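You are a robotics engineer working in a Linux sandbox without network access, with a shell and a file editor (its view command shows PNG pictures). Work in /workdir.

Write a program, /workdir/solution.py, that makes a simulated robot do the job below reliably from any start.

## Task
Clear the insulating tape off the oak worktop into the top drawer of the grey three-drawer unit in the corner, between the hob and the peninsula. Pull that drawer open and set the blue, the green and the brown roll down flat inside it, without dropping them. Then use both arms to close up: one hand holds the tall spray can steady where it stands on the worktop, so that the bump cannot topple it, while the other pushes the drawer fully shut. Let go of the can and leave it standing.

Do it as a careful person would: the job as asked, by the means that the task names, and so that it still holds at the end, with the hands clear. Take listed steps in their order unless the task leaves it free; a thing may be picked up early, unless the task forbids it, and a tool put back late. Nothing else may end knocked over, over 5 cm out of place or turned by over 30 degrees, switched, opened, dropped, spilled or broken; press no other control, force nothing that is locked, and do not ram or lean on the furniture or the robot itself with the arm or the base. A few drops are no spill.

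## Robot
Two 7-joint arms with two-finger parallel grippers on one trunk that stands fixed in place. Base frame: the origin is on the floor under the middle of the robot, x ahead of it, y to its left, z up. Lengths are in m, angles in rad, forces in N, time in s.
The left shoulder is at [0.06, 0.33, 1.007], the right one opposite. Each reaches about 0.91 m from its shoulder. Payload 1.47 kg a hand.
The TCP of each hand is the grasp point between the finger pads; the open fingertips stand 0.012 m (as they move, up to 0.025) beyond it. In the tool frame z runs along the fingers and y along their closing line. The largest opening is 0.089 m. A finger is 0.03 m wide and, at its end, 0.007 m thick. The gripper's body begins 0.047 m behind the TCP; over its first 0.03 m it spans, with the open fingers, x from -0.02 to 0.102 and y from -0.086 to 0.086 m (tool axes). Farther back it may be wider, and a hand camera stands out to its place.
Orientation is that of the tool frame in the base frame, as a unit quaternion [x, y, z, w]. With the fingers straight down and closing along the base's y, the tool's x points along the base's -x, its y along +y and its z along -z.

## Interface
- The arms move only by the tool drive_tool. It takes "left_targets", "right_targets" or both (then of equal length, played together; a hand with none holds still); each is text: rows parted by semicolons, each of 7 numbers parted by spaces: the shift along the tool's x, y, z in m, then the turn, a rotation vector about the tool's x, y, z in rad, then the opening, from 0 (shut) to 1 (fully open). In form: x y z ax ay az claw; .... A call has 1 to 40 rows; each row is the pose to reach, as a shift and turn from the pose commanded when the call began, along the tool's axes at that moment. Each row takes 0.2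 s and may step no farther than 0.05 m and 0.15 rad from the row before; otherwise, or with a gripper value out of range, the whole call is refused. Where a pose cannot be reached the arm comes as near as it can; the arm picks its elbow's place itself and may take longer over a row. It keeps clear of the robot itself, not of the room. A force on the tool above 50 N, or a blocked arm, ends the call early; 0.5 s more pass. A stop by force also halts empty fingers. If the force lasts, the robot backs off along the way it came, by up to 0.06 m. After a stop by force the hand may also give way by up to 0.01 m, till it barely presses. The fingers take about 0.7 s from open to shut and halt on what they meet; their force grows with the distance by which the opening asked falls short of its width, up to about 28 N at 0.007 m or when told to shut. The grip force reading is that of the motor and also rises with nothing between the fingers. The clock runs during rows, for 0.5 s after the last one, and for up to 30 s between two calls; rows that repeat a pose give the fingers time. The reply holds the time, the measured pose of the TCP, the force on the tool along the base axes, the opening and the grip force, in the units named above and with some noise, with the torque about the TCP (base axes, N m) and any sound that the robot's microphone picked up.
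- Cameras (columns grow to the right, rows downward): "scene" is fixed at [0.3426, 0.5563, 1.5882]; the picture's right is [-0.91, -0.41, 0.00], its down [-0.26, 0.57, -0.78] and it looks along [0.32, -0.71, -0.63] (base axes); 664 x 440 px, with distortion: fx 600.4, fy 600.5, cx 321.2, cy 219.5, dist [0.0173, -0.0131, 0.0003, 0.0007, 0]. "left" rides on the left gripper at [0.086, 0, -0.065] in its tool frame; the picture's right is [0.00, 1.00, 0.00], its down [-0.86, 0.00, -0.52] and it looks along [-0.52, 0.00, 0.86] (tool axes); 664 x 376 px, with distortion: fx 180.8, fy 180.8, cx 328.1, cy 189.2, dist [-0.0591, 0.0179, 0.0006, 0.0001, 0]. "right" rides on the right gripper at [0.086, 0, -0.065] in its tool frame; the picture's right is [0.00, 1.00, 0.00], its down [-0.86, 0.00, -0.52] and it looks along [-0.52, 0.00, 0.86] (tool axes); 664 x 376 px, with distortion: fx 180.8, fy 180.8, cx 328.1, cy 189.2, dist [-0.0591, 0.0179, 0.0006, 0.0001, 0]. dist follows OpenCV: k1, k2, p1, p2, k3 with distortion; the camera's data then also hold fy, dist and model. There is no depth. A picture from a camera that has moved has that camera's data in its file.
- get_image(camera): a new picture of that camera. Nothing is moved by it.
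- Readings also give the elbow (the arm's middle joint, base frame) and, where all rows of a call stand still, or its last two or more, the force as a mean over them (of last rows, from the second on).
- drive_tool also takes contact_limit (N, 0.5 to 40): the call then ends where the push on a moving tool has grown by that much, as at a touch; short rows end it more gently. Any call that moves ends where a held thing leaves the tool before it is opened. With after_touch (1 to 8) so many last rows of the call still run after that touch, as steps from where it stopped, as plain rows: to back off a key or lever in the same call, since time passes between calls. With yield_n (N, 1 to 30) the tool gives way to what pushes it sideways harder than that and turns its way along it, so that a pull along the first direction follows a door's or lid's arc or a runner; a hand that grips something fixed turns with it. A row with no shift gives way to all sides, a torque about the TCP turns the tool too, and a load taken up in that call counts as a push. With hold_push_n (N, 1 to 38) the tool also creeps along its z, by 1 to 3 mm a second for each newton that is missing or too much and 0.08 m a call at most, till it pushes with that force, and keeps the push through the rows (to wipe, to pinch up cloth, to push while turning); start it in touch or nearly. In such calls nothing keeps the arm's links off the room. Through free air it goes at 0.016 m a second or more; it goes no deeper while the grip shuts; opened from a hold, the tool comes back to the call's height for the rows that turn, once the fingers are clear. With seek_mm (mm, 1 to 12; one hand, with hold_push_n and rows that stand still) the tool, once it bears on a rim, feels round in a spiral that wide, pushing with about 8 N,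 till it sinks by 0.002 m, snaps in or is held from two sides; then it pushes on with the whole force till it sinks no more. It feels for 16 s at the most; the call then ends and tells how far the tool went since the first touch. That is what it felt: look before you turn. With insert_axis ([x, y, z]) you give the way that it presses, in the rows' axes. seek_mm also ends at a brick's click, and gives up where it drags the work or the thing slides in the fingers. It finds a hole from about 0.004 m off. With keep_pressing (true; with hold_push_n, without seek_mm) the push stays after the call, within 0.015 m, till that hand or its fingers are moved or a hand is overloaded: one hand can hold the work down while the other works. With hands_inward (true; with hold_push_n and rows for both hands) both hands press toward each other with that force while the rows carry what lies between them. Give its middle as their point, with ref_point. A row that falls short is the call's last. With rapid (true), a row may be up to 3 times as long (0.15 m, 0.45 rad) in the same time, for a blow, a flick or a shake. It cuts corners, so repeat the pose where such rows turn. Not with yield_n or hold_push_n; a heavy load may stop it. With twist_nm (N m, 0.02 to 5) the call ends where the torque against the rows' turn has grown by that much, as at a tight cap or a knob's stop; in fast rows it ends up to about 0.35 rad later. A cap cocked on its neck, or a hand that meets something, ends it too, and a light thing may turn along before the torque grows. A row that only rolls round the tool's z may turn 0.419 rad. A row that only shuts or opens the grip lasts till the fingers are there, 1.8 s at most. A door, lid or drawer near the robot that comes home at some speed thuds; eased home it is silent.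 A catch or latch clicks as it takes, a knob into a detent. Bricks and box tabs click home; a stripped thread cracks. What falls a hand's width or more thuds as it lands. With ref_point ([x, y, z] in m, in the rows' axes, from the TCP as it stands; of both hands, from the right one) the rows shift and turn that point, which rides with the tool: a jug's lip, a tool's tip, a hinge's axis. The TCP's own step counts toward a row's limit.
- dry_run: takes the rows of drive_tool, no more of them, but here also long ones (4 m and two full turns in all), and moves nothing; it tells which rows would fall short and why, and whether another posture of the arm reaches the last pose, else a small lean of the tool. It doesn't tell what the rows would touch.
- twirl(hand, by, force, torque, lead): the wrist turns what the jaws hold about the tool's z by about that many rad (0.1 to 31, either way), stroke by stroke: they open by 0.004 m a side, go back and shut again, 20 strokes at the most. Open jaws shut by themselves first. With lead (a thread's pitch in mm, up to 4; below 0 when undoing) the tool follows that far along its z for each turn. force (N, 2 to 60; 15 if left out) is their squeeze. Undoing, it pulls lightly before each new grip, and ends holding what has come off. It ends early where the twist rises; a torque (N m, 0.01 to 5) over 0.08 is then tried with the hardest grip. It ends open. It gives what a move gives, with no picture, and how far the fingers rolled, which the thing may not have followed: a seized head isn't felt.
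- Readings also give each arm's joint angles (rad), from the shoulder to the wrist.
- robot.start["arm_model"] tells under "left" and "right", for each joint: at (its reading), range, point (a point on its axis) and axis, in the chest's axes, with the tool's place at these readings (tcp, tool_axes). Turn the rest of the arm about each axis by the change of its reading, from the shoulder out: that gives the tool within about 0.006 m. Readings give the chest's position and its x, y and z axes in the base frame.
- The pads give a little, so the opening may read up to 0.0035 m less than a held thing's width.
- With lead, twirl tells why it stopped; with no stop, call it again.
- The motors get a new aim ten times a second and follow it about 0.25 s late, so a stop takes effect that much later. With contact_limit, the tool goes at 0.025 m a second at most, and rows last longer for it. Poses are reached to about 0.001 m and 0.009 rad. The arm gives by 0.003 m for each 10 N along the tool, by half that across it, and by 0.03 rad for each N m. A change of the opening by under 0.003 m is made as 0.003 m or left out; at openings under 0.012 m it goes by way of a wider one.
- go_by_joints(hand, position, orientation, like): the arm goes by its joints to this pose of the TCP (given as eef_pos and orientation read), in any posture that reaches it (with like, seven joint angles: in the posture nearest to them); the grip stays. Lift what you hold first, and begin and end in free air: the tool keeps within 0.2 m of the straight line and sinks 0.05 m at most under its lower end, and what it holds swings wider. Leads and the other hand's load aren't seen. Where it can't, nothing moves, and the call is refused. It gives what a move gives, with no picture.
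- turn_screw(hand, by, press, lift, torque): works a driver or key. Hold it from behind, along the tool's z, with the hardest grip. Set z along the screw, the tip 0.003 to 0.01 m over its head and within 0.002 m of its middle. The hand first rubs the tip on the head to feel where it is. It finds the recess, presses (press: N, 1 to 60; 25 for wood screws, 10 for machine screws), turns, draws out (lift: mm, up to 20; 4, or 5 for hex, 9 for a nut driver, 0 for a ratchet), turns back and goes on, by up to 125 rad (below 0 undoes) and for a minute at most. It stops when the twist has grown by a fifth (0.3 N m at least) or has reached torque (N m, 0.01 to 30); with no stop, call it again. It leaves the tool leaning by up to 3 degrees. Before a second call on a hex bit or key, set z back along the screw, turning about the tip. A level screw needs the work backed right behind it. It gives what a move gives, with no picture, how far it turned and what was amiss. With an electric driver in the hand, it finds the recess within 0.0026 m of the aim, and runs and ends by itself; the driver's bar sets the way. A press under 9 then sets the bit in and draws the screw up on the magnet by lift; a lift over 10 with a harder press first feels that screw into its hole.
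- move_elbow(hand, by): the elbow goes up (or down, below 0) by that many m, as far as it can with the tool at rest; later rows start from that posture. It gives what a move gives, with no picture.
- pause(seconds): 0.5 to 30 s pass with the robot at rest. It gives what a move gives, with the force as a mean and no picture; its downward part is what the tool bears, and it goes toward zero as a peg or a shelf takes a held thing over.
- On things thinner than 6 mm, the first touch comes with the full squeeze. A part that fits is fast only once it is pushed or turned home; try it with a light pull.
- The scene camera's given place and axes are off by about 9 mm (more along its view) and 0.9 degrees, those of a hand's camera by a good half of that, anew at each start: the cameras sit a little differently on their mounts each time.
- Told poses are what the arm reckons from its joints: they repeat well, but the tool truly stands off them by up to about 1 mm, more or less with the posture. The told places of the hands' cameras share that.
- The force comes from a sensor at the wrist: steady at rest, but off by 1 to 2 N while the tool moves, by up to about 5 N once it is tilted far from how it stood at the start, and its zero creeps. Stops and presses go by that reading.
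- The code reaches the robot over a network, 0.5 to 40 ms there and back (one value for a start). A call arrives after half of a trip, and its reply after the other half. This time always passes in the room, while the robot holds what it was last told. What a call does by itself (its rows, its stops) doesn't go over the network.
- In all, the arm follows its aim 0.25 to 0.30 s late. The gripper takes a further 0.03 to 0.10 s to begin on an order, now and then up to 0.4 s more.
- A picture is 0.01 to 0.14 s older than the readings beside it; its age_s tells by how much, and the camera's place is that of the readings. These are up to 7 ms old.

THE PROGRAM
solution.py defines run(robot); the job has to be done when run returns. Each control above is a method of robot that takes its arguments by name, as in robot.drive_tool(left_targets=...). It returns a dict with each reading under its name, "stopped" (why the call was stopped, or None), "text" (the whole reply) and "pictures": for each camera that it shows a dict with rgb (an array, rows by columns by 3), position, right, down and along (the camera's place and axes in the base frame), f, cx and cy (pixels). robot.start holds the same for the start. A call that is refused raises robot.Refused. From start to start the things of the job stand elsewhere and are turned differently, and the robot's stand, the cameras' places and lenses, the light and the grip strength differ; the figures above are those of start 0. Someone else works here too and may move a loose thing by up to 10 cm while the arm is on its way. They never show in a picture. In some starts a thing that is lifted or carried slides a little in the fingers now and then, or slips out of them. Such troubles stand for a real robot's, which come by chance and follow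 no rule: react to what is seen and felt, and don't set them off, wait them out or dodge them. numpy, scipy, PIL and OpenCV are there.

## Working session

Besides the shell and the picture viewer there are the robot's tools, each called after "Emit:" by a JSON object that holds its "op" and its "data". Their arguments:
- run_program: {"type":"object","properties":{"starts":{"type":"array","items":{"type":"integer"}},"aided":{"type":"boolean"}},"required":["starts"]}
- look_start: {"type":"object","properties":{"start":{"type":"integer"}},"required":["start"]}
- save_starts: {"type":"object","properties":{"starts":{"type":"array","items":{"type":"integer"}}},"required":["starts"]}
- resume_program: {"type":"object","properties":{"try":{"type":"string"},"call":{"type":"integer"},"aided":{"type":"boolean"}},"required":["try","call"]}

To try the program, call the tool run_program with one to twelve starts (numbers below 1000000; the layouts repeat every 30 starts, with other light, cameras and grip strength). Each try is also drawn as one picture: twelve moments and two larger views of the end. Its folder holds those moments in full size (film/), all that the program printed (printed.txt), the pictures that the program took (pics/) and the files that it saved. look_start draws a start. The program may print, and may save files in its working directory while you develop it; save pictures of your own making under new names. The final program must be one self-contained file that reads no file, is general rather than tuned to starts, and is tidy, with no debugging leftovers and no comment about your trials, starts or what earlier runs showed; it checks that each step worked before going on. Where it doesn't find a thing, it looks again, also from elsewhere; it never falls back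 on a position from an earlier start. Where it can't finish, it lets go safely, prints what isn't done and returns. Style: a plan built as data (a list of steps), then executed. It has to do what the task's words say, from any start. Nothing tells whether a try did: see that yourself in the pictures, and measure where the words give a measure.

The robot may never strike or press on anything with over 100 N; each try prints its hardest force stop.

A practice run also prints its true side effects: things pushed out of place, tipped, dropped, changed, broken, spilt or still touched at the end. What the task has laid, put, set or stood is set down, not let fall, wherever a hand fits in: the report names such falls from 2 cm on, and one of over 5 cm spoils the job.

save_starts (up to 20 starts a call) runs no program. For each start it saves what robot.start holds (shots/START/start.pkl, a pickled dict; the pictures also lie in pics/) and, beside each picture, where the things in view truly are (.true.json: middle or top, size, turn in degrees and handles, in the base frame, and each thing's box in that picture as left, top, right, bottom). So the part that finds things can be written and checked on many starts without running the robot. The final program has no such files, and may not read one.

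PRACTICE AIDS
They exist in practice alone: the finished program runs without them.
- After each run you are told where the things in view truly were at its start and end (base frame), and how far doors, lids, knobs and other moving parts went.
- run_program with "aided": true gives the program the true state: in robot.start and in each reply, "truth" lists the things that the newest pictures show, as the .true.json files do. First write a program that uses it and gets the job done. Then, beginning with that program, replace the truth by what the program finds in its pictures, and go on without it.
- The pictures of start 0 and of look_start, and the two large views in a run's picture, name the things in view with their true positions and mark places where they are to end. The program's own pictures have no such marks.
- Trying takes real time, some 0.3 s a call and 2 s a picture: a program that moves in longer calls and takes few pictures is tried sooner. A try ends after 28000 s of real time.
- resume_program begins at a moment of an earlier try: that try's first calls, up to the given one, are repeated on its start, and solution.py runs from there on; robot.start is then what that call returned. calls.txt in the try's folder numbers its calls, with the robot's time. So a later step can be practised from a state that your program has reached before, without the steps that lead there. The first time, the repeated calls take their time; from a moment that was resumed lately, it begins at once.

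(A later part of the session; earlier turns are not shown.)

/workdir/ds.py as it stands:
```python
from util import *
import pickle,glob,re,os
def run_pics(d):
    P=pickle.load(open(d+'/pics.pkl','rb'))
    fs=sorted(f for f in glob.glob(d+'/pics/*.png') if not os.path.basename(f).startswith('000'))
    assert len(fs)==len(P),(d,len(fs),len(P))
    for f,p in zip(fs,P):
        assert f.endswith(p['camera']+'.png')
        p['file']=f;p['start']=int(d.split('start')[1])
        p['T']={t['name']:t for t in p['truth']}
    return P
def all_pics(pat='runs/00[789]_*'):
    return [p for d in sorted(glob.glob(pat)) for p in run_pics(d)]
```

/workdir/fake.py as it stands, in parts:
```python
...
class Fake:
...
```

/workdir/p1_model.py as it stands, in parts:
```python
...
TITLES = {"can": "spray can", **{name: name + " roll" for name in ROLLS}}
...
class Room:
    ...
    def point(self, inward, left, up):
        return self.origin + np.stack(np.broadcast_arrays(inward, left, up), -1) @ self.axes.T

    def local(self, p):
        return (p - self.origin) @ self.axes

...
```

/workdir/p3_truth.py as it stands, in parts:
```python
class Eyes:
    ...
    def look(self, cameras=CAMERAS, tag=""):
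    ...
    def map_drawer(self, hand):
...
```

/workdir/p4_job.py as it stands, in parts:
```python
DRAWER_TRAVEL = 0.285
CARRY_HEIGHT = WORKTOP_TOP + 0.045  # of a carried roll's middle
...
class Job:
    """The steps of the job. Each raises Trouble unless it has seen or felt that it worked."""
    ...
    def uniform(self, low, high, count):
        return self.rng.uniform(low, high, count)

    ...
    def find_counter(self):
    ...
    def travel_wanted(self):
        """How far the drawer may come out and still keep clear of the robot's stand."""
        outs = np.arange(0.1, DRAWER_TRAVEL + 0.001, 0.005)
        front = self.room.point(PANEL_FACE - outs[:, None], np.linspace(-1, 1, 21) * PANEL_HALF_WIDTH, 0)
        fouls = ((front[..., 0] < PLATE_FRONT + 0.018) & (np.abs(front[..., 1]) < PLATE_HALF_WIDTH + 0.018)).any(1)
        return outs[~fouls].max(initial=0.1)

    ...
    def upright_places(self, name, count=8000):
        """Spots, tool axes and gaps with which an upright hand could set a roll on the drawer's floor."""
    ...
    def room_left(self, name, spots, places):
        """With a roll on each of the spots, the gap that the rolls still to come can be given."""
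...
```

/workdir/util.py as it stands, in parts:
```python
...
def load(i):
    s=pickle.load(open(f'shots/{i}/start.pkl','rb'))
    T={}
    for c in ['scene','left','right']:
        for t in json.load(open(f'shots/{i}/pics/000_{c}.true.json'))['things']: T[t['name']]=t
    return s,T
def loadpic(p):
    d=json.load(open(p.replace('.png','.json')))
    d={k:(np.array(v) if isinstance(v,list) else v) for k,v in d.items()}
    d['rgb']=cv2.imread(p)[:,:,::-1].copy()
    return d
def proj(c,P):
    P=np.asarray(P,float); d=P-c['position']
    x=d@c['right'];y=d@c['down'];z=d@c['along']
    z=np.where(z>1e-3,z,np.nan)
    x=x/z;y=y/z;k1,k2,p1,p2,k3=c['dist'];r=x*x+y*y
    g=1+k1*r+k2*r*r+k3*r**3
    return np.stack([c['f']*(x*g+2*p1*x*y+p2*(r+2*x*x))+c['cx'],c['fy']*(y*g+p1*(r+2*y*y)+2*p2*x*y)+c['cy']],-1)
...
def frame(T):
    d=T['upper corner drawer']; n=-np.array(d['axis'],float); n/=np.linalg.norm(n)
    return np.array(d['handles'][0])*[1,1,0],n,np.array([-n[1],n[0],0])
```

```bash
        if body.line(hand, low.p, contact_limit=6) and not body.line(hand, spot.p - 0.012 * UP, contact_limit=4):
            p, R = body.pose(hand)
            LOGF(f"touched {p - spot.p}")
            if body.holds(hand, ROLL_RADIUS) and p[2] - spot.p[2] < 0.012:
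                middle = p + R @ body.held[hand][0]
                body.grip(hand, LOOSE)
                body.held[hand] = None
                self.eyes.expect(name, middle[:2], DRAWER_FLOOR if middle[2] < WORKTOP_TOP else WORKTOP_TOP)
                body.line(hand, low.p, speed=0.05)
                body.line(hand, over.p, speed=0.08)
                return True
        LOGF("blocked")
        if body.pose(hand)[0][2] < low.p[2]:
            body.line(hand, low.p, speed=0.05)
        body.line(hand, over.p, speed=0.08)
        return False

    def carry(self, name, move, places):
        """Bring the held roll to where the move was to take it, or to the next best place."""
        body, hand, planned = self.body, move.hand, move.then
        into_drawer = planned.legs[-1].p[2] < WORKTOP_TOP
        for attempt in range(6):
            if not body.holds(hand, ROLL_RADIUS):
                LOGF("slipped")
                body.held[hand] = None
                return
            options = self.carry_options(name, hand, body.q(hand), body.held[hand], places, into_drawer and attempt < 4)
            if attempt == 0 and self.still_clear(hand, planned.legs):
                options = sorted(options + [planned._replace(cost=planned.cost + 0.3)], key=lambda option: option.cost)
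            options = options or self.carry_options(name, hand, body.q(hand), body.held[hand], places, False)
            if options and self.set_down(name, options[0]):
                if self.room.posts[name].bottom == DRAWER_FLOOR:
                    self.laid.add(name)
                return
        self.lay_down(hand)

    def lay_down(self, hand):
        """Lower what a hand holds till it rests on something, and let go of it there."""
        body = self.body
        p = body.pose(hand)[0]
        body.line(hand, np.r_[p[:2], DRAWER_FLOOR], contact_limit=4)
        body.grip(hand, LOOSE)
        body.held[hand] = None
        body.line(hand, np.r_[p[:2], max(p[2], CARRY_HEIGHT + 0.03)], speed=0.08)

    def lies_in_drawer(self, name):
        """Whether a roll was last seen on the drawer's floor, beside the other things there and not on them."""
        post = self.room.posts.get(name)
        return post is not None and post.bottom == DRAWER_FLOOR and all(
            length(other.xy - post.xy) > other.radius + ROLL_RADIUS - 0.008
            for other in self.room.posts.values() if other is not post and other.bottom == DRAWER_FLOOR)

    def stow(self, name, last_chance):
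        """Set a roll down in the drawer. One that cannot be got at now is left for a last chance."""
        detour, fruitless = 2.5, 0
        for _ in range(12):
            self.seek(name)
            if not self.lies_in_drawer(name):
                self.laid.discard(name)
            if name in self.laid:
                return
            places = self.upright_places(name)
            move = self.enter(self.plan_move(name, places, detour))
            if not move:
                fruitless += 1
                if fruitless == 2:
                    break
                post = self.room.posts[name]
                self.look_down_on(np.r_[post.xy, post.bottom])
            elif self.pick(name, move):
                self.carry(name, move, places)
                detour += 2.5 * (move.then.legs[-1].p[2] > WORKTOP_TOP)
        if self.lies_in_drawer(name):
            self.laid.add(name)
        elif last_chance:
            raise Trouble(f"the {TITLES[name]} could not be put in the drawer")

    def check_rolls(self):
        for hand in HANDS:
            self.park(hand)
        self.eyes.look()
        for name in ROLLS:
            if name not in self.laid or not self.lies_in_drawer(name):
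                self.stow(name, last_chance=True)

    # Closing up

    def can_options(self, hand, count=6000):
        xy = self.room.posts["can"].xy
        heading, tilt = self.uniform(-np.pi, np.pi, count), self.uniform(0.7, 1.6, count)
        R = attitude(heading, tilt, np.pi * self.rng.integers(0, 2, count))
        height, run_up = self.uniform(0.075, CAN_LID - 0.018, count), self.uniform(0.09, 0.16, count)
        p = np.r_[xy, WORKTOP_TOP] + height[:, None] * UP - self.uniform(0, 0.008, (count, 1)) * level(heading)
        before = p - run_up[:, None] * level(heading) + self.uniform(0, 0.05, (count, 1)) * UP
        legs = [Leg(before, R, FULL_OPENING), Leg(p, R, FULL_OPENING, ("can",))]
        return self.body.options(hand, legs, 0.5 * np.abs(tilt - 1.4) + 4 * (0.16 - run_up))

    def close_in_on_can(self, option):
        """Come up to the can in short steps, looking at it after each. False if it is no longer there to take."""
        body, room, hand = self.body, self.room, option.hand
        planned, (front, grasp) = room.posts["can"].xy, option.legs
        shares, aim = np.linspace(0, 1, int(length(grasp.p - front.p) / 0.025) + 2), front.p
        for share in (*shares, 1.0):
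            self.eyes.look((hand,) if share else CAMERAS)
            shift = np.r_[room.posts["can"].xy - planned, 0]
            LOGF(f"can shift {shift} {'can' in self.eyes.seen}")
            lost = "can" not in self.eyes.seen and length(grasp.p - aim) > 0.05
            if lost or length(shift) > 0.025 or not (share or self.still_clear(hand, shifted(option.legs, shift))):
                return False
            aim = front.p + share * (grasp.p - front.p)
            if not body.line(hand, aim + shift, grasp.R, speed=0.04):
                return False
        return True

    def hold_can(self):
        body, room = self.body, self.room
        for attempt in range(7):
            self.seek("can")
            hand = ("left", "left", "left", "right")[attempt % 4]
            self.park(OTHER[hand])
            option = self.enter(self.can_options(hand))
            if not option:
                continue
            front, grasp = option.legs
            if self.close_in_on_can(option):
                body.grip(hand, 0)
                if body.holds(hand, CAN_RADIUS):
                    self.holder = (hand, front.p - grasp.p)
                    return
                body.grip(hand, FULL_OPENING)
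            back = Leg(front.p, front.R, FULL_OPENING, ("can",))
            if self.still_clear(hand, [back]):
                body.line(hand, back.p, speed=0.05)
        raise Trouble("the can could not be taken hold of")

    def push_options(self, hand, count=6000):
        room = self.room
        heading, roll = room.heading + self.rng.normal(0, 0.25, count), np.pi / 2 * self.rng.integers(0, 4, count)
        tilt_end = self.uniform(0.8, 1.4, count)
        tilt = np.where(self.rng.random(count) < 0.4, tilt_end, self.uniform(0.2, tilt_end, count))
        left, height = self.uniform(-0.2, 0.2, count), self.uniform(0.76, 0.845, count)

        def at(out, tilt, slack=0.0):
            R = attitude(heading, tilt, roll)
            tip = room.point(PANEL_FACE - out - slack, left, height)
            return tip - tip_reach(0.0, R, room.inward)[:, None] * room.inward - fingertip(0.0) * R[..., 2:, 2] * UP, R
        touch, ease = ("panel",), min(0.03, room.out)
        legs = [Leg(*at(room.out, tilt, 0.025), 0.0), Leg(*at(room.out, tilt), 0.0, touch),
                Leg(*at(ease, tilt_end), 0.0, touch, ease), Leg(*at(0.0, tilt_end), 0.0, touch, 0.0),
                Leg(*at(0.0, tilt_end, 0.06), 0.0, touch)]
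        return self.body.options(hand, legs, 2 * np.abs(left) + 0.5 * (tilt_end - tilt) + np.abs(heading - room.heading))

    def push_shut(self):
        body, room = self.body, self.room
        for name in [name for name, post in room.posts.items() if post.bottom == DRAWER_FLOOR]:
            self.eyes.forget(name)
        for _ in range(4):
            hand = OTHER[self.holder[0]]
            option = self.enter(self.push_options(hand))
            if not option or not body.holds(self.holder[0], CAN_RADIUS):
                self.release_can()
                self.hold_can()
                continue
            front, touch, near, home, away = option.legs
            body.line(hand, touch.p, touch.R, speed=0.04)
            body.line(hand, near.p, near.R, speed=0.06)
            for force in (12, 25, 38):
                stopped = not body.line(hand, home.p + 0.012 * room.inward, contact_limit=force)
                room.out = max(0.0, (home.p - body.pose(hand)[0]) @ room.inward)
                LOGF(f"pushed {force} {stopped} {(home.p - body.pose(hand)[0]) @ room.inward}")
                if stopped and room.out < 0.002:
                    break
            body.line(hand, body.pose(hand)[0] + away.p - home.p)
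            self.eyes.see_drawer()
            if room.out < 0.003:
                return
        raise Trouble("the drawer is not fully shut")

    def release_can(self):
        body, (hand, back) = self.body, self.holder
        body.grip(hand, FULL_OPENING)
        if body.width(hand) < 2 * CAN_RADIUS + 0.01:
            body.grip(hand, FULL_OPENING, rows=5)
        self.holder = None
        body.line(hand, body.aims[hand][0] + back, speed=0.05)

    def withdraw(self):
        for hand in HANDS:
            self.park(hand)
        self.seek("can")

    def let_go(self):
        """After trouble: set down or release whatever is held, and draw back if that can be done."""
        try:
            if self.holder:
                self.release_can()
            for hand in HANDS:
                if self.body.held[hand] is not None:
                    self.lay_down(hand)
                elif self.body.openings[hand] == 0 and self.body.width(hand) > 0.005:
                    self.body.grip(hand, min(FULL_OPENING, self.body.width(hand) + 0.02))
            for hand in HANDS if self.room else ():
                self.park(hand)
        except (Trouble, self.body.robot.Refused) as trouble:
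            print(f"Could not draw back: {trouble}.")


PLAN = [
    ("find the drawer unit", Job.find_counter, ()),
    ("find the rolls and the can", Job.survey, ()),
    ("pull the drawer open by its knob", Job.pull_knob, ()),
    ("draw the drawer wide", Job.draw_wide, ()),
    ("look for room in the drawer", Job.inspect_drawer, ()),
    *((f"set the {name} roll in the drawer", Job.stow, (name, False)) for name in ROLLS),
    ("get every roll to lie in the drawer", Job.check_rolls, ()),
    ("hold the spray can", Job.hold_can, ()),
    ("push the drawer shut", Job.push_shut, ()),
    ("let go of the can", Job.release_can, ()),
    ("draw both hands back and see the can standing", Job.withdraw, ()),
]


def run(robot):
    job = Job(robot)
    for number, (what, step, arguments) in enumerate(PLAN):
        try:
            LOGF("== " + what)
            step(job, *arguments)
        except (Trouble, robot.Refused) as trouble:
            job.let_go()
            print(f"Stopped: {trouble}. Not done: " + "; ".join(entry[0] for entry in PLAN[number:]) + ".")
            return
    print("Done.")
E
python - <<'E'
s=open('/workdir/p2_motion.py').read()
s=s.replace('''# A rehearsed motion: the posture it begins in, its legs, the posture it ends in, and its cost.
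Option = namedtuple("Option", "hand q legs q_end cost")''','''# A rehearsed motion: the posture it begins in, its legs, the posture it ends in, its cost and its sequel.
Option = namedtuple("Option", "hand q legs q_end cost then", defaults=(None,))''')
s=s.replace('''    def force(self, hand):
        return np.array(self.state[hand + "_contact_force"])
''','''    def holds(self, hand, radius):
        """Whether the fingers, told to shut, stand on something round of this size."""
        return -0.008 < self.width(hand) - 2 * radius < 0.005

    def nearest_hands(self, place):
        return sorted(HANDS, key=lambda hand: length(self.arms[hand].shoulder[:2] - place[:2]))
''')
s=s.replace("def rehearse(self, hand, q, legs):","def rehearse(self, hand, q, legs, spare=0.0):")
s=s.replace("along.reshape(count, -1).min(0)","along.reshape(count, -1).min(0) + spare")
s=s.replace('''    def travel(self, hand, goal, width, watch=None):
        """Go round whatever is in the way to a posture. watch is called on the way and may call the trip off."""''','''    def travel(self, hand, goal, width):
        """Go round whatever is in the way to a posture."""''')
s=s.replace('''        for q in path[1:]:
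            if np.abs(q - self.q(hand)).max() > 0.02 and not self.hop(hand, q):
                return False
            if watch and q is not path[-1] and not watch():
                return False
        return True
''','''        return all(np.abs(q - self.q(hand)).max() < 0.02 or self.hop(hand, q) for q in path[1:])
''')
s=s.replace('''except self.robot.Refused as refusal:
            print("DBG refused", refusal)''','''except self.robot.Refused:
            LOGF("hop refused")''')
open('/workdir/p2_motion.py','w').write(s)
s=open('/workdir/p1_model.py').read()
s=s.replace('''UP = np.array''','''CAMERAS = (*HANDS, "scene")
ROLLS = ("blue", "green", "brown")
TITLES = {"can": "spray can", **{name: name + " roll" for name in ROLLS}}
UP = np.array''')
s=s.replace('''FULL_OPENING = 0.0889
''','''FULL_OPENING = 0.0889
HAND_CAMERA = np.array([0.086, 0.0, -0.065])
''')
open('/workdir/p1_model.py','w').write(s)
E
cat > p3_truth.py <<'E'
class Eyes:
    def __init__(self, robot, body):
        self.robot, self.body, self.seen = robot, body, set()
        self.truth = robot.start["truth"]; self.mapped = False
    def find_counter(self):
        d = [t for t in self.truth if t["name"] == "upper corner drawer" and "axis" in t][0]
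        return Room(d["handles"][0], np.arctan2(-d["axis"][1], -d["axis"][0]))
    def look(self, cameras=CAMERAS, tag=""):
        room = self.body.room; self.seen = set()
        for camera in cameras:
            self.truth = self.robot.get_image(camera=camera)["truth"]
            DBGPIC(self.body, camera, tag, self.truth)
            for t in self.truth:
                name = t["name"].split()[0]
                if "insulating" in t["name"] and "centre" in t and not any(h is not None for h in self.body.held.values()):
                    floor = WORKTOP_TOP if t["centre"][2] > 0.9 else DRAWER_FLOOR
                    if floor == WORKTOP_TOP or self.mapped:
                        self.expect(name, np.array(t["centre"][:2]), floor); self.seen.add(name)
                if t["name"] == "spray can":
                    room.posts["can"] = Post(np.array(t["centre"][:2]), CAN_RADIUS, WORKTOP_TOP, WORKTOP_TOP + CAN_HEIGHT, 0.012); self.seen.add("can")
                if t["name"] == "tape measure":
                    room.posts["tape"] = Post(np.array(t["centre"][:2]), 0.04, WORKTOP_TOP, WORKTOP_TOP + 0.07, 0.01)
    def expect(self, name, xy, floor):
        self.body.room.posts[name] = Post(xy, ROLL_RADIUS, floor, floor + ROLL_HEIGHT, 0.003)
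    def forget(self, name):
        self.body.room.posts.pop(name, None)
        if name not in ROLLS: self.mapped = False
    def see_knob(self, hand):
        self.look((hand,), "knob"); return True
    def feel_counter(self, deeper):
        room = self.body.room; room.place(room.origin + deeper * room.inward, room.heading)
    def see_drawer(self):
        self.look(tag="out")
    def see_held(self, hand, name):
        self.look((hand,), "held"); return 0.0
    def map_drawer(self, hand):
        self.look((hand,), "drawer"); self.mapped = True
        for k, t in enumerate(self.truth):
            if t["name"].startswith("roll of"):
                self.body.room.posts[k] = Post(np.array(t["centre"][:2]), t["size"][0] / 2, DRAWER_FLOOR, DRAWER_FLOOR + 0.027, 0.003)
        return True


E
cat > fake.py <<'E'
"""Offline stand-in: kinematics + crude contacts. usage: fake.py mode seed layouts..."""
import sys,time,os,traceback
os.environ['OMP_NUM_THREADS']=os.environ['OPENBLAS_NUM_THREADS']='1'
from util import load,frame
LOG=[]
def LOGF(s): LOG.append(s)
def DBG(*a): pass
def DBGPIC(*a): pass
for f in ('p1_model.py','p2_motion.py','p3_truth.py','p4_job.py'): exec(compile(open(f).read(),f,'exec'))
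class Fake:
    class Refused(Exception): pass
    def __init__(s,i,mode,seed):
        s.start,T=load(i);s.rng=np.random.default_rng(1000*seed+i);s.mode=mode
        O,n,l=frame(T);s.room=Room(O,np.arctan2(n[1],n[0]));s.arms={h:Arm(s.start,h) for h in HANDS}
        s.q={h:np.array(s.start[h+'_joint angles']) for h in HANDS};s.w={h:FULL_OPENING for h in HANDS}
        s.cmd={h:tuple(a[0] for a in s.arms[h].pose(s.q[h][None])) for h in HANDS}
        s.things={n:np.array(T[n+' insulating tape']['centre']) for n in ROLLS};s.things['can']=np.array(T['spray can']['centre'])
        s.tm=s.room.point(0.46,0.1,0.943);s.hold={h:None for h in HANDS};s.calls=0;s.notes=[]
        s.victim=s.rng.choice(list(ROLLS)+['can']) if 'm' in mode else None
        s.slip=s.rng.uniform(0.02,1.3) if 's' in mode else 9e9
        s.start=dict(s.start,truth=s.truth());s.worst=(1,'')
    def truth(s):
        r=s.room
        t=[dict(name='upper corner drawer',axis=-r.inward,handles=[r.point(-r.out,0,KNOB_HEIGHT)]),dict(name='tape measure',centre=s.tm)]
        t+=[dict(name='spray can' if n=='can' else n+' insulating tape',centre=c.copy()) for n,c in s.things.items()]
        return t+[dict(name='roll of x',centre=r.point(a-r.out,b,0.74),size=[d]) for a,b,d in((0.137,-0.006,0.12),(0.134,0.156,0.108),(0.286,0.154,0.108))]
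    def get_image(s,camera): return dict(truth=s.truth())
    def reply(s,stopped=None):
        s.calls+=1;r=dict(stopped=stopped)
        for h in HANDS:
            (p,),(R,)=s.arms[h].pose(s.q[h][None])
            r.update({h+'_eef_pos':p,h+'_orientation':Rotation.from_matrix(R).as_quat(),h+'_joint angles':s.q[h].copy(),h+'_opening':s.w[h]})
        return r
    def disturb(s,h,p):
        n=s.victim
        if n and length(s.things[n]-p)<0.09 and s.things[n][2]>0.9 and not s.hold[h]:
            s.victim=None;c,r,g=s.arms[h].balls(s.q[h][None],s.w[h])
            for _ in range(100):
                new=s.things[n]+s.rng.uniform(0.05,0.1)*level(np.array(s.rng.uniform(-np.pi,np.pi)));lo=s.room.local(new)
                top=1.109 if n=='can' else 0.93
                free=(np.hypot(np.maximum(0,length(c[0,:,:2]-new[:2])-0.033),np.maximum(0,c[0,:,2]-top))-r).min()>0.005
                if free and lo[0]>0.045 and lo[1]<0.375 and all(length((new-o)[:2])>0.075 for k,o in list(s.things.items())+[(0,s.tm)] if k!=n) and min(length((new-s.arms[k].shoulder)[:2]) for k in HANDS)<0.91:
                    s.notes.append(f'moved {n} to {lo[:2].round(3)} reach {min(length((new-s.arms[k].shoulder)[:2]) for k in HANDS):.3f}');s.things[n]=new;break
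    def audit(s,h):
        c,r,g=s.arms[h].balls(s.q[h][None],s.w[h]);c=c[0];can=s.things['can']
        r=r-np.r_[np.full(len(ARM_BALLS),ARM_MARGIN),np.where(g[len(ARM_BALLS):],FINGER_MARGIN,PALM_MARGIN)]
        d=np.hypot(np.maximum(0,length(c[:,:2]-can[:2])-0.033),np.maximum(0,c[:,2]-1.109))-r
        if s.w[h]<0.07 and s.hold[h] and s.hold[h][0]=='can': d=d[~g]
        if d.min()<s.worst[0]: s.worst=(d.min(),[l for l in LOG if l.startswith('==')][-1][3:20])
    def go_by_joints(s,hand,position,like,orientation):
        for q in np.linspace(s.q[hand],like,12):
            s.q[hand]=q;s.disturb(hand,s.arms[hand].pose(q[None])[0][0]);s.audit(hand)
        q=(q+s.rng.normal(0,0.025,7))[None];R=Rotation.from_quat(orientation).as_matrix()
        for _ in range(8): q,_=s.arms[hand].step(q,np.array(position),R,1e-5)
        s.q[hand]=q[0];s.cmd[hand]=(np.array(position),R)
        return s.reply()
    def move_drawer(s,out):
        for n,c in s.things.items():
            if c[2]<0.8 and not any(v and v[0]==n for v in s.hold.values()): s.things[n]=c-(out-s.room.out)*s.room.inward
        s.room.out=out
    def drive_tool(s,contact_limit=None,yield_n=None,**kw):
        (k,text),=kw.items();h=k.split('_')[0];rows=np.array([r.split() for r in text.split(';')],float);room=s.room
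        d=np.diff(np.r_[np.zeros((1,6)),rows[:,:6]],axis=0)
        if len(rows)>40 or length(d[:,:3]).max()>0.05 or length(d[:,3:]).max()>0.15: raise s.Refused('rows')
        p0,R0=s.cmd[h];prev=np.zeros(6);arm=s.arms[h]
        for row in rows:
            for x in np.linspace(prev,row[:6],int(length((row[:6]-prev)[:3])/(0.001 if contact_limit else 0.006))+2)[1:]:
                p,R=p0+R0@x[:3],R0@Rotation.from_rotvec(x[3:]).as_matrix();q=s.q[h][None];was=s.cmd[h][0]
                for _ in range(3): q,miss=arm.step(q,p,R,1e-5)
                if miss[0]>0.003 or arm.slack(q)[0]<-0.13: s.notes.append('SHORT');return s.reply('short')
                s.q[h]=q[0];s.cmd[h]=(p,R);s.disturb(h,p);s.audit(h);lo=room.local(p);tipz=lo[2]+fingertip(s.w[h])*R[2,2]
                if s.hold[h] and s.hold[h][0]=='knob': s.move_drawer(room.out-(p-was)@room.inward)
                elif s.hold[h] and s.hold[h][0] in ROLLS:
                    n=s.hold[h][0];c=s.things[n]=p+R@s.hold[h][1];floor=WORKTOP_TOP if room.local(c)[0]>0.006 and c[2]>0.88 else DRAWER_FLOOR
                    s.slip-=length(p-was)
                    if s.slip<0:
                        s.slip=9e9;s.hold[h]=None;s.w[h]=0.0;s.things[n]=np.r_[c[:2],floor+0.0095];s.notes.append(f'slip {n} {room.local(c).round(2)}');return s.reply('left')
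                    if c[2]-0.0095<floor and p[2]<was[2] and contact_limit: return s.reply('touch')
                elif tipz<PANEL_TOP and abs(lo[1])<0.27:
                    if lo[0]<PANEL_FACE-room.out+0.011:
                        deep=lo[0]+tip_reach(s.w[h],R,room.inward)-(PANEL_FACE-room.out)
                        if deep>room.out: s.move_drawer(0.0);return s.reply('touch')
                        if deep>0: s.move_drawer(room.out-deep)
                    elif s.w[h]<0.01:
                        deep=PANEL_BACK-room.out-(lo[0]-tip_reach(0.0,R,-room.inward))
                        if deep>0: s.move_drawer(room.out+deep)
            prev=row[:6]
        w=rows[-1,6]*FULL_OPENING;p,R=s.cmd[h]
        if w>s.w[h]+0.002:
            if s.hold[h] and s.hold[h][0] in ROLLS:
                c=s.things[s.hold[h][0]];floor=WORKTOP_TOP if c[2]>0.9 else DRAWER_FLOOR
                if c[2]-floor>0.02: s.notes.append('DROP')
                c[2]=floor+0.0095
            s.hold[h]=None
        if not s.hold[h]:
            if w<s.w[h]:
                for n,c,dia in [(n,c,0.066 if n=='can' else 0.062) for n,c in s.things.items()]+[('knob',room.point(-room.out,0,KNOB_HEIGHT),0.034)]:
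                    if w<dia<s.w[h] and length((c-p)[:2])<0.03 and abs(c[2]-p[2])<(0.07 if n=='can' else 0.04): s.hold[h]=(n,(c-p)@R*(1,0,1));w=dia-0.0005
            s.w[h]=w
        return s.reply()
if __name__=='__main__':
    mode,seed=sys.argv[1],int(sys.argv[2]);real=print
    for i in map(int,sys.argv[3:]):
        LOG.clear();f=Fake(i,mode,seed);t=time.time();said=[];print=lambda *a:said.append(' '.join(map(str,a)))
        try: run(f)
        except Exception: said.append(traceback.format_exc()[-900:])
        print=real;open(f'v/fake_{i}.txt','w').write('\n'.join(LOG))
        ev=[l.split()[0] for l in LOG if l.split()[0] in('missed','not','blocked','slipped')];tch=sum(l.startswith('touched') for l in LOG)
        print(i,' '.join(said).split('Not done')[0],f'{time.time()-t:.0f}s calls {f.calls} down {tch} in {sum(c[2]<0.8 for c in f.things.values())} out {f.room.out:.3f} can gap {f.worst[0]:.3f} {f.worst[1] if f.worst[0]<0.008 else ""}',*ev,*f.notes,flush=True)
E
(python fake.py - 0 22 6 > v/f1.txt 2>&1 & python fake.py - 0 8 10 > v/f2.txt 2>&1; wait); cat v/f1.txt v/f2.txt; grep -h "plan\|== set" v/fake_22.txt v/fake_6.txt
```

```text
22 Done. 56s calls 121 down 4 in 3 out 0.000 can gap -0.004 push the drawer s
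6 Done. 26s calls 99 down 3 in 3 out 0.000 can gap 0.011 
8 Done. 22s calls 95 down 3 in 3 out 0.000 can gap 0.011 
10 Done. 32s calls 102 down 3 in 3 out 0.000 can gap 0.010 
== set the blue roll in the drawer
  plan left False tilt 0.96 1.94 2.86
  plan left False tilt 0.95 1.95 2.87
  plan left False tilt 0.93 1.97 3.00
  plan left False tilt 0.91 2.21 2.92
  plan left False tilt 0.87 2.33 3.09
  plan left False tilt 1.03 2.42 3.05
  plan left True tilt 0.09 0.24 3.49
  plan left True tilt 0.09 0.24 3.60
== set the green roll in the drawer
  plan right True tilt 0.63 0.95 1.74
  plan right True tilt 0.66 0.97 1.62
== set the brown roll in the drawer
  plan right True tilt 0.51 0.50 1.13
  plan right True tilt 0.51 0.50 1.14
== set the blue roll in the drawer
  plan left True tilt 0.01 0.45 4.25
  plan left True tilt 0.02 0.50 4.28
== set the green roll in the drawer
  plan left True tilt 0.07 0.11 4.31
  plan left True tilt 0.07 0.12 4.53
== set the brown roll in the drawer
  plan left True tilt 0.03 1.08 2.06
  plan left False tilt 0.17 0.32 0.47
```

```bash
cd /workdir; sed -n '/hold the spray/,$p' v/fake_22.txt | cut -c1-100; cat > t6.py <<'E'
import fake
from fake import *
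import cv2
ims=[]
for i in (6,8,0,13):
    f=Fake(i,'-',0);job=Job(f);job.find_counter();room=job.room
    room.out=f.room.out=job.travel_wanted()-0.001;job.eyes.look();job.eyes.map_drawer('left')
    pl=job.upright_places('blue');sp=pl[0];left=job.room_left('blue',sp,pl);best=np.minimum(left,pl[2])
    print(i,room.out,len(sp),pl[2].max().round(4),best.max().round(4),room.local(sp[best.argmax()]).round(3))
    im=np.zeros((330,500,3),np.uint8);px=lambda p:(int(250-1000*room.local(p)[1]),int(60-1000*room.local(p)[0]))
    for n,p in room.posts.items(): cv2.circle(im,px(np.r_[p.xy,0]),int(1000*p.radius),(200,200,200),1)
    cv2.rectangle(im,px(room.point(0.006,0.222,0)),px(room.point(0.062-room.out,-0.222,0)),(255,255,255),1)
    for s,g,b in list(zip(sp,pl[2],best))[::-1]: cv2.circle(im,px(s),3,(0,int(min(255,60+g*15000)),255*int(b>0)),-1)
    ims.append(im)
cv2.imwrite('v/a.png',np.vstack([np.hstack(ims[:2]),np.hstack(ims[2:])]))
E
python t6.py
```

```text
== hold the spray can
can shift [0. 0. 0.] True
can shift [0. 0. 0.] True
can shift [0. 0. 0.] True
can shift [0. 0. 0.] True
can shift [0. 0. 0.] True
can shift [0. 0. 0.] True
can shift [0. 0. 0.] True
can shift [0. 0. 0.] True
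can shift [0. 0. 0.] True
== push the drawer shut
pushed 12 True 0.00040963364185675477
== let go of the can
== draw both hands back and see the can standing
6 0.2590000000000001 92 0.0219 0.0018 [-0.07  -0.094  0.737]
8 0.2590000000000001 94 0.0219 0.0009 [-0.064 -0.093  0.737]
0 0.28400000000000014 166 0.03 0.0094 [-0.081 -0.097  0.737]
13 0.28400000000000014 167 0.029 0.0089 [-0.064  0.06   0.737]
```

View /workdir/v/a.png

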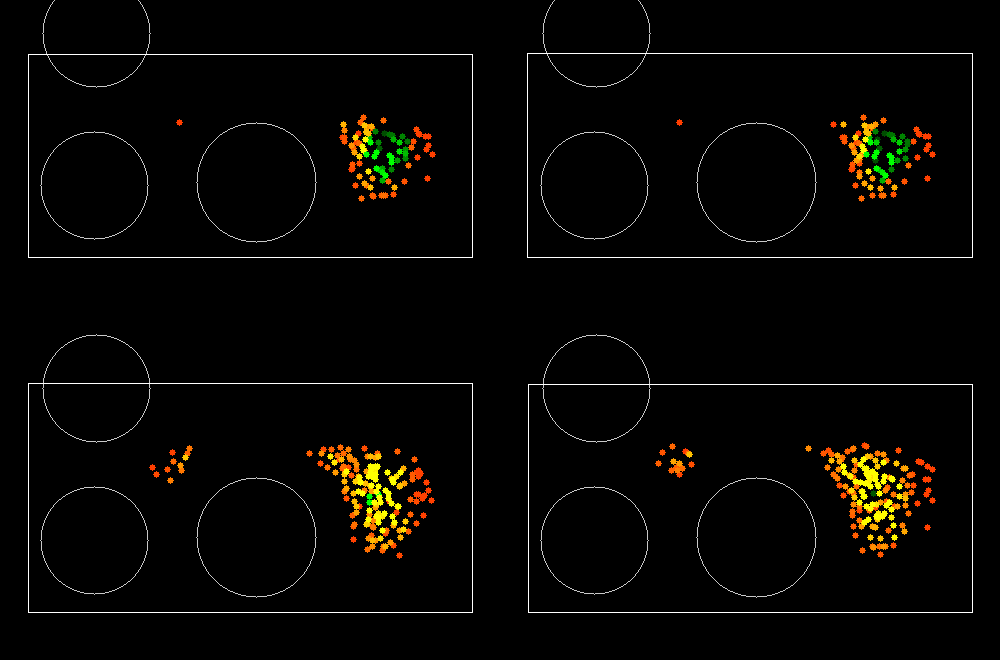

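```bash
cd /workdir; sed -i 's/^DRAWER_TRAVEL = 0.285/DRAWER_TRAVEL = 0.30/; s/(front\[..., 0\] < PLATE_FRONT + 0.018) \& (np.abs(front\[..., 1\]) < PLATE_HALF_WIDTH + 0.018)/(front[..., 0] < PLATE_FRONT + 0.01) \& (np.abs(front[..., 1]) < PLATE_HALF_WIDTH + 0.01)/' p4_job.py
sed -i "s/s.worst=(d.min(),\[l for l in LOG if l.startswith('==')\]\[-1\]\[3:20\])/s.worst=(d.min(),[l for l in LOG if l.startswith('==')][-1][3:20]+f' {h} ball {d.argmin()} w {s.w[h]:.3f} '+sys._getframe(1).f_code.co_name)/" fake.py
(python fake.py - 0 22 0 1 2 3 4 5 6 7 8 9 10 11 12 13 > v/f1.txt 2>&1 & python fake.py - 0 14 15 16 17 18 19 20 21 23 24 25 26 27 28 29 > v/f2.txt 2>&1; wait); cat v/f1.txt v/f2.txt
```

```text
22 Done. 50s calls 119 down 4 in 3 out 0.000 can gap -0.005 push the drawer s right ball 54 w 0.000 drive_tool
0 Done. 26s calls 102 down 3 in 3 out 0.000 can gap 0.010 
1 Done. 22s calls 99 down 3 in 3 out 0.000 can gap 0.010 
2 Done. 26s calls 96 down 3 in 3 out 0.000 can gap 0.010 
3 Done. 23s calls 98 down 3 in 3 out 0.000 can gap 0.011 
4 Done. 21s calls 92 down 3 in 3 out 0.000 can gap 0.011 
5 Done. 49s calls 102 down 3 in 3 out 0.000 can gap 0.009 
6 Done. 19s calls 101 down 3 in 3 out 0.000 can gap 0.010 
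7 Done. 18s calls 96 down 3 in 3 out 0.000 can gap 0.011 
8 Done. 19s calls 95 down 3 in 3 out 0.000 can gap 0.011 
9 Done. 16s calls 97 down 3 in 3 out 0.000 can gap 0.010 
10 Done. 23s calls 99 down 3 in 3 out 0.000 can gap 0.010 
11 Done. 38s calls 97 down 3 in 3 out 0.000 can gap 0.010 
12 Done. 19s calls 94 down 3 in 3 out 0.000 can gap 0.011 
13 Done. 18s calls 96 down 3 in 3 out 0.000 can gap 0.010 
14 Done. 20s calls 97 down 3 in 3 out 0.000 can gap 0.010 
15 Done. 16s calls 93 down 3 in 3 out 0.000 can gap 0.010 
16 Done. 16s calls 92 down 3 in 3 out 0.000 can gap 0.011 
17 Done. 89s calls 126 down 3 in 3 out 0.000 can gap 0.010 
18 Done. 28s calls 98 down 3 in 3 out 0.000 can gap 0.010 
19 Done. 27s calls 99 down 3 in 3 out 0.000 can gap 0.010 
20 Done. 23s calls 104 down 3 in 3 out 0.000 can gap 0.010 
21 Done. 23s calls 98 down 3 in 3 out 0.000 can gap 0.010 
23 Done. 24s calls 107 down 3 in 3 out 0.000 can gap 0.010 
24 Done. 16s calls 97 down 3 in 3 out 0.000 can gap 0.010 
25 Done. 21s calls 98 down 3 in 3 out 0.000 can gap 0.010 
26 Done. 31s calls 114 down 3 in 3 out 0.000 can gap 0.010 
27 Done. 24s calls 104 down 3 in 3 out 0.000 can gap 0.010 
28 Done. 24s calls 102 down 3 in 3 out 0.000 can gap 0.010 
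29 Done. 18s calls 99 down 3 in 3 out 0.000 can gap 0.010 
```

```bash
cd /workdir; sed -i 's/np.maximum(0,c\[:,2\]-1.109))-r/np.maximum(0,np.maximum(c[:,2]-1.109,0.91-c[:,2])))-r/' fake.py; cut -c1-60 v/fake_17.txt | grep -v "can shift" | head -60
cat > ff.sh <<'E'
#!/bin/bash
# ff.sh mode seed : all layouts on two processes
(python fake.py $1 $2 $(seq 0 2 29) > v/f1.txt 2>&1 & python fake.py $1 $2 $(seq 1 2 29) > v/f2.txt 2>&1; wait); cat v/f1.txt v/f2.txt | sed 's/ out 0.000//; s/can gap 0.0[01][0-9]  *//'
E
chmod +x ff.sh; ./ff.sh ms 1
```

```text
== find the drawer unit
== find the rolls and the can
== pull the drawer open by its knob
panel deeper 0.0009401765674159346
== draw the drawer wide
== look for room in the drawer
== set the blue roll in the drawer
  plan right True tilt 0.67 1.29 1.62
  plan right True tilt 0.68 1.31 1.59
rest [0. 0. 0.] True
touched [ 4.25382306e-06 -1.16046834e-06  4.06130203e-04]
== set the green roll in the drawer
  plan right True tilt 0.56 0.60 1.15
  plan right True tilt 0.56 0.62 1.24
rest [0. 0. 0.] True
touched [-3.27963057e-06  8.11612415e-07 -5.44050923e-04]
== set the brown roll in the drawer
  plan right True tilt 0.50 0.50 1.08
  plan right True tilt 0.47 0.51 1.17
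rest [0. 0. 0.] True
touched [-4.57366867e-06 -2.00460724e-06 -5.57326026e-08]
== get every roll to lie in the drawer
== hold the spray can
== push the drawer shut
pushed 12 True 0.00041017540515309037
== let go of the can
== draw both hands back and see the can standing
0 Done. 27s calls 117 down 3 in 3 missed slipped moved blue to [0.206 0.231] reach 0.739 slip green [ 0.13 -0.03  0.95]
2 Done. 26s calls 110 down 3 in 3 slipped not slip blue [-0.04 -0.09  0.96] moved brown to [ 0.277 -0.155] reach 0.783
4 Done. 25s calls 106 down 3 in 3 slipped missed slip blue [0.11 0.13 0.95] moved brown to [ 0.338 -0.094] reach 0.854
6 Done. 27s calls 110 down 3 in 3 slipped not slip green [0.17 0.05 0.95] moved brown to [ 0.343 -0.017] reach 0.743
8 Done. 70s calls 103 down 2 in 3 missed slipped moved green to [0.188 0.114] reach 0.561 slip green [-0.05 -0.05  0.95]
10 Done. 33s calls 119 down 3 in 3 blocked slipped missed slip blue [-0.08 -0.16  0.84] moved brown to [0.261 0.067] reach 0.819 SHORT
12 Done. 27s calls 110 down 3 in 3 slipped missed slip green [-0.04 -0.05  0.96] moved brown to [0.182 0.002] reach 0.674
14 Done. 29s calls 110 down 3 in 3 slipped missed slip green [0.17 0.02 0.96] moved brown to [ 0.183 -0.104] reach 0.670
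16 Done. 28s calls 108 down 3 in 3 blocked slipped missed slip blue [-0.08  0.05  0.8 ] moved brown to [ 0.31  -0.076] reach 0.822
18 Done. 34s calls 121 down 3 in 3 blocked slipped slip blue [-0.06 -0.08  0.77] moved can to [0.127 0.237] reach 0.686
20 Done. 73s calls 111 down 2 in 3 blocked slipped slip blue [-0.06  0.09  0.94] moved can to [0.064 0.299] reach 0.629
22 Done. 58s calls 132 down 4 in 3 slipped slip green [ 0.11 -0.06  0.96] moved can to [0.094 0.139] reach 0.681
24 Done. 30s calls 107 down 3 in 3 slipped missed slip blue [-0.01  0.02  0.96] moved brown to [ 0.206 -0.006] reach 0.736
26 Done. 31s calls 108 down 3 in 3 slipped missed slip green [0.24 0.11 0.95] moved brown to [0.182 0.   ] reach 0.672
28 Done. 31s calls 117 down 3 in 3 blocked slipped missed slip blue [-0.09 -0.1   0.93] moved brown to [ 0.303 -0.083] reach 0.793
1 Done. 23s calls 105 down 3 in 3 slipped slip blue [0.24 0.22 0.96] moved can to [0.141 0.282] reach 0.429
3 Stopped: the blue roll could not be put in the drawer.  24s calls 72 down 2 in 3 out 0.300 can gap 0.040  slipped not slip blue [-0.02  0.08  0.96] moved green to [0.194 0.089] reach 0.589
5 Done. 85s calls 125 down 3 in 3 missed slipped moved green to [0.265 0.171] reach 0.862 slip green [-0.03  0.28  0.96]
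7 Done. 62s calls 97 down 2 in 3 missed slipped moved blue to [0.18  0.191] reach 0.543 slip green [-0.07  0.09  0.95]
9 Done. 24s calls 111 down 3 in 3 blocked slipped missed slip blue [-0.07  0.08  0.89] moved brown to [ 0.241 -0.132] reach 0.845 SHORT
11 Done. 43s calls 108 down 3 in 3 missed slipped moved green to [0.164 0.109] reach 0.723 SHORT slip green [0.09 0.05 0.96]
13 Done. 25s calls 111 down 3 in 3 missed slipped moved blue to [0.184 0.188] reach 0.578 slip blue [0.11 0.17 0.95]
15 Done. 25s calls 105 down 3 in 3 slipped missed slip green [0.21 0.08 0.96] moved brown to [0.257 0.011] reach 0.738
17 Done. 33s calls 117 down 3 in 3 blocked slipped slip green [-0.06 -0.07  0.85] moved can to [0.147 0.238] reach 0.749
19 Done. 31s calls 112 down 3 in 3 blocked slipped missed slip blue [-0.06  0.06  0.83] moved green to [0.303 0.192] reach 0.831
21 Done. 31s calls 120 down 3 in 3 missed slipped moved blue to [0.284 0.279] reach 0.831 SHORT slip blue [0.2  0.23 0.95]
23 Done. 27s calls 116 down 3 in 3 missed slipped moved green to [0.165 0.109] reach 0.709 slip brown [ 0.23 -0.05  0.93]
25 Done. 29s calls 111 down 3 in 3 slipped missed slip green [ 0.14 -0.03  0.95] moved brown to [ 0.251 -0.111] reach 0.738
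27 Done. 27s calls 115 down 3 in 3 slipped missed slip green [0.16 0.04 0.95] moved brown to [ 0.265 -0.085] reach 0.803
29 Done. 27s calls 114 down 3 in 3 slipped missed slip green [-0.09 -0.08  0.96] moved brown to [ 0.154 -0.014] reach 0.630
```

```bash
cd /workdir; cat > t7.py <<'E'
from ds import *
A=all_pics()
rng=np.random.default_rng(0)
S={}
def samp(c,P):
    uv=proj(c,P);ok=np.isfinite(uv).all(1)&(uv[:,0]>2)&(uv[:,0]<660)&(uv[:,1]>2)&(uv[:,1]<(215 if c['rgb'].shape[0]<400 else 436))
    if ok.mean()<0.5: return None
    u=uv[ok].round().astype(int);return c['sm'][u[:,1],u[:,0]]
feat=lambda x:np.stack([np.log((x[...,0]+6)/(x[...,1]+6)),np.log((x[...,2]+6)/(x[...,1]+6)),np.log(x[...,1]+6)],-1)
fr={}
W=[]
for p in A:
    if p['camera']=='scene' : continue
    if p['start'] not in fr: fr[p['start']]=frame(load(p['start'])[1])
    O,n,l=fr[p['start']]
    c=loadpic(p['file']);c['sm']=cv2.GaussianBlur(c['rgb'].astype(np.float32),(0,0),0.8)
    if c['position'][2]<0.95: continue
    g=O+rng.uniform(0.03,0.4,(400,1))*n+rng.uniform(-0.3,0.35,(400,1))*l+[0,0,0.91]
    w=samp(c,g)
    if w is None: continue
    fw=feat(w);ref=np.median(fw,0);W.append((p['start'],p['camera'],*ref))
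    if ref[1]>-0.2: continue
    S.setdefault('wood',[]).append((fw-ref)[:25])
    a=np.arange(24)*np.pi/12;ring=np.c_[np.cos(a),np.sin(a),0*a]
    for k in ('blue','green','brown'):
        t=p['T'].get(k+' insulating tape')
        if t and 'centre' in t and np.linalg.norm(np.array(t['centre'])-c['position'])>0.2:
            s=samp(c,np.array(t['centre'])+[0,0,0.0095]+0.024*ring)
            if s is not None: S.setdefault(k,[]).append(feat(s)-ref)
    t=p['T'].get('spray can')
    if t:
        ce=np.array(t['centre']);d=c['position']-ce;h=np.arctan2(d[1],d[0])+np.linspace(-0.9,0.9,12);arc=0.033*np.c_[np.cos(h),np.sin(h),0*h]
        for k,z in(('yellow',1.047),('lid',1.085)):
            s=samp(c,np.r_[ce[:2],z]+arc)
            if s is not None: S.setdefault(k,[]).append(feat(s)-ref)
    if p['tag']=='drawer':
        s=samp(c,O+rng.uniform(-0.18,-0.02,(100,1))*n+rng.uniform(-0.2,-0.08,(100,1))*l+[0,0,0.728])
        if s is not None: S.setdefault('floor',[]).append(feat(s)-ref)
        for t in p['truth']:
            if t['name'].startswith('roll of'):
                s=samp(c,np.array(t['centre'])+[0,0,0.012]+0.046*ring)
                if s is not None: S.setdefault(t['name'][8:12],[]).append(feat(s)-ref)
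cols=dict(wood=(90,150,190),blue=(255,80,0),green=(0,220,0),brown=(40,40,200),yellow=(0,255,255),lid=(255,0,255),floor=(200,200,200),oak_=(255,255,0),mask=(150,255,150))
im=np.zeros((800,1400,3),np.uint8)
for x in np.arange(-1,1.01,0.2): im[:,int(350+x*330)]=40
for k,v in S.items():
    v=np.concatenate(v);print(k,len(v),np.percentile(v,[10,50,90],axis=0).round(2).T.tolist())
    for a,b,L in v[rng.permutation(len(v))[:1500]]:
        cv2.circle(im,(int(350+a*330),int(430-b*230)),1,cols[k.replace(' ','_')],-1)
        cv2.circle(im,(int(1050+a*330),int(200-L*200)),1,cols[k.replace(' ','_')],-1)
cv2.imwrite('v/a.png',im)
for s in (3,10,13,21):
    for cam in('left','right'): print(s,cam,np.round([w[2:] for w in W if w[:2]==(s,cam)],2).tolist()[:9])
E
python t7.py
```

```text
wood 1000 [[-0.02, 0.0, 0.03], [-0.04, -0.0, 0.04], [-0.26, -0.0, 0.11]]
blue 312 [[-0.65, -0.38, -0.01], [0.02, 0.72, 0.91], [-0.74, -0.51, 0.07]]
green 504 [[-0.71, -0.44, -0.0], [-0.68, -0.36, 0.02], [-0.36, -0.08, 0.04]]
brown 569 [[-0.0, 0.13, 0.23], [-0.15, -0.02, 0.06], [-0.81, -0.6, 0.04]]
yellow 167 [[-0.06, -0.0, 0.04], [-1.27, -0.81, 0.07], [-0.68, -0.08, 0.19]]
lid 120 [[-0.14, -0.05, 0.02], [0.02, 0.2, 0.36], [-1.8, -1.26, -0.53]]
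3 left [[0.2199999988079071, -0.36000001430511475, 4.869999885559082], [0.23000000417232513, -0.3700000047683716, 4.940000057220459]]
3 right []
10 left [[0.2199999988079071, -0.36000001430511475, 5.119999885559082]]
10 right [[0.2199999988079071, -0.36000001430511475, 4.889999866485596], [0.2199999988079071, -0.3700000047683716, 4.849999904632568], [0.2199999988079071, -0.36000001430511475, 4.960000038146973]]
13 left [[0.1899999976158142, -0.33000001311302185, 4.940000057220459], [0.18000000715255737, -0.33000001311302185, 4.900000095367432]]
13 right []
21 left []
21 right [[0.23000000417232513, -0.4099999964237213, 4.610000133514404]]
```

View /workdir/v/a.png

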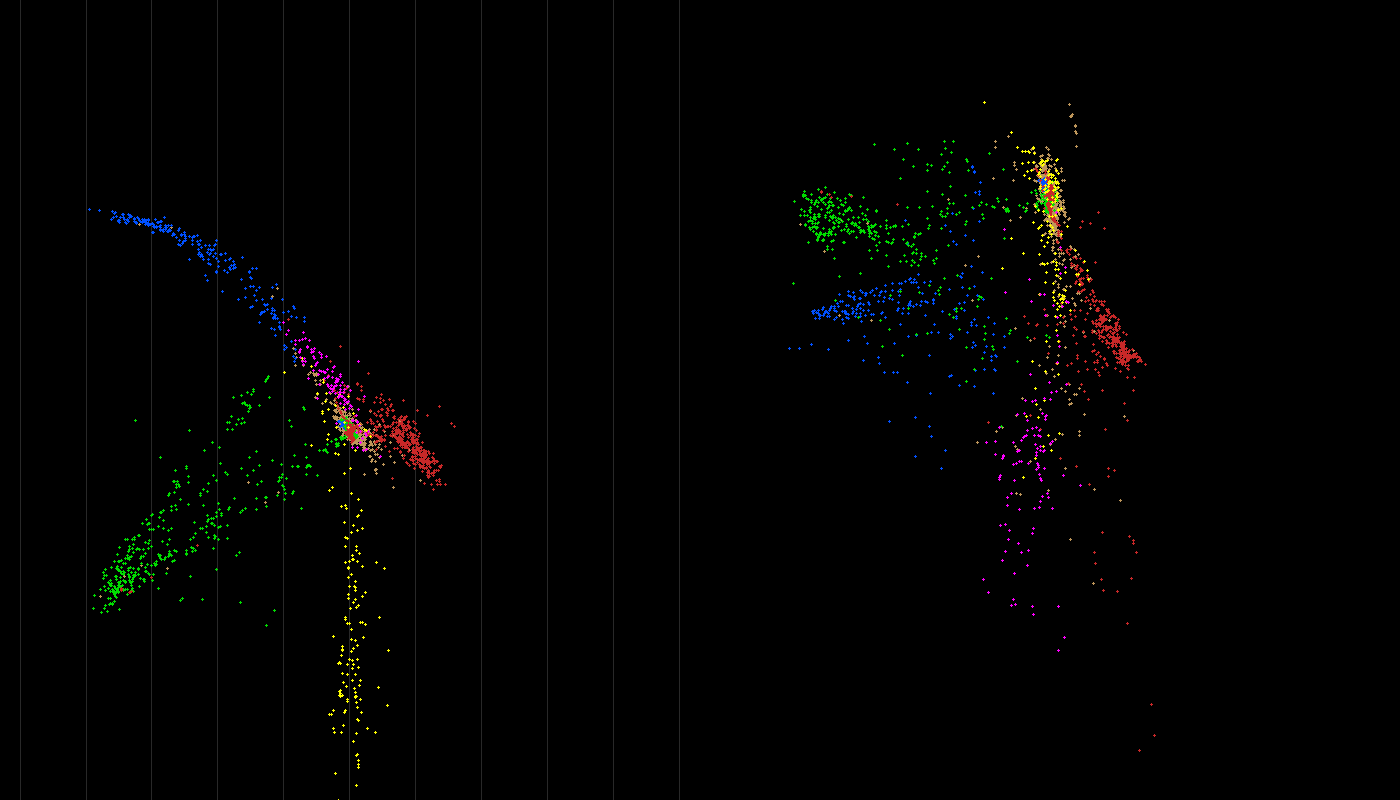

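```bash
cd /workdir; cat > dbg.py <<'E'
import pickle as _pk, time as _tm
_T0=_tm.time(); _CALLS=[]; _DEPTH=[0]
def LOGF(s):
    with open('trace.txt','a') as f: f.write(f'[{_tm.time()-_T0:5.0f}] {s}\n')
def DBG(body, r, h, aim):
    p=np.array(r[h+'_eef_pos']);loc=body.room.local(p) if body.room else p
    LOGF(f"{h[0]} t{r['time']} loc{np.round(loc,3).tolist()} e{'' if aim is None else np.round(1000*(p-aim[0]),1).tolist()} F{r[h+'_contact_force']} w{r[h+'_opening']} q{np.round(r[h+'_joint angles'],2).tolist()} {(r['stopped'] or '')[:150]} {[l for l in r['text'].splitlines() if 'sound' in l or 'heard' in l] or ''}")
def DBGPIC(*a): pass
def RECORD(cls):
    init=cls.__init__
    class Spy:
        def __init__(s,robot): s.robot=robot; s.start=robot.start
        def get_image(s,camera):
            r=s.robot.get_image(camera=camera); _CALLS[-1]['pics'].append((camera,r.get('truth'))); return r
    def new_init(self,robot,body):
        _pk.dump({k:v for k,v in robot.start.items() if k!='pictures'},open('start.pkl','wb')); init(self,Spy(robot),body)
    cls.__init__=new_init
    def wrap(name,f):
        def g(self,*a,**k):
            b=self.body
            if not _DEPTH[0]:
                _CALLS.append(dict(method=name,args=a,pics=[],state={k:v for k,v in b.state.items() if k not in('pictures','truth','text','arm_model')},out=b.room.out if b.room else 0,held=dict(b.held),
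                    origin=(b.room.origin,b.room.heading) if b.room else None))
            _DEPTH[0]+=1
            try: r=f(self,*a,**k)
            finally: _DEPTH[0]-=1
            if not _DEPTH[0]:
                _pk.dump(_CALLS,open('calls.pkl','wb'))
                if b.room: LOGF(f"   eyes#{len(_CALLS)-1} {name} {a if name!='expect' else a[0]} -> {r} seen {sorted(map(str,self.seen))} out {b.room.out:.3f} "+' '.join(f"{n}{np.round(b.room.local(np.r_[p.xy,0])[:2],3).tolist()}" for n,p in b.room.posts.items() if n in TITLES))
            return r
        return g
    for name in ('find_counter','look','expect','forget','see_knob','feel_counter','see_drawer','see_held','map_drawer'): setattr(cls,name,wrap(name,getattr(cls,name)))


E
cat > mk.sh <<'E'
#!/bin/bash
# mk.sh truth|vision : debug build
(cat p1_model.py dbg.py p2_motion.py p3_$1.py; echo 'RECORD(Eyes)'; cat p4_job.py) > solution.py; python -c "import solution"
E
chmod +x mk.sh; ./mk.sh truth
```

```text
(no output)
```

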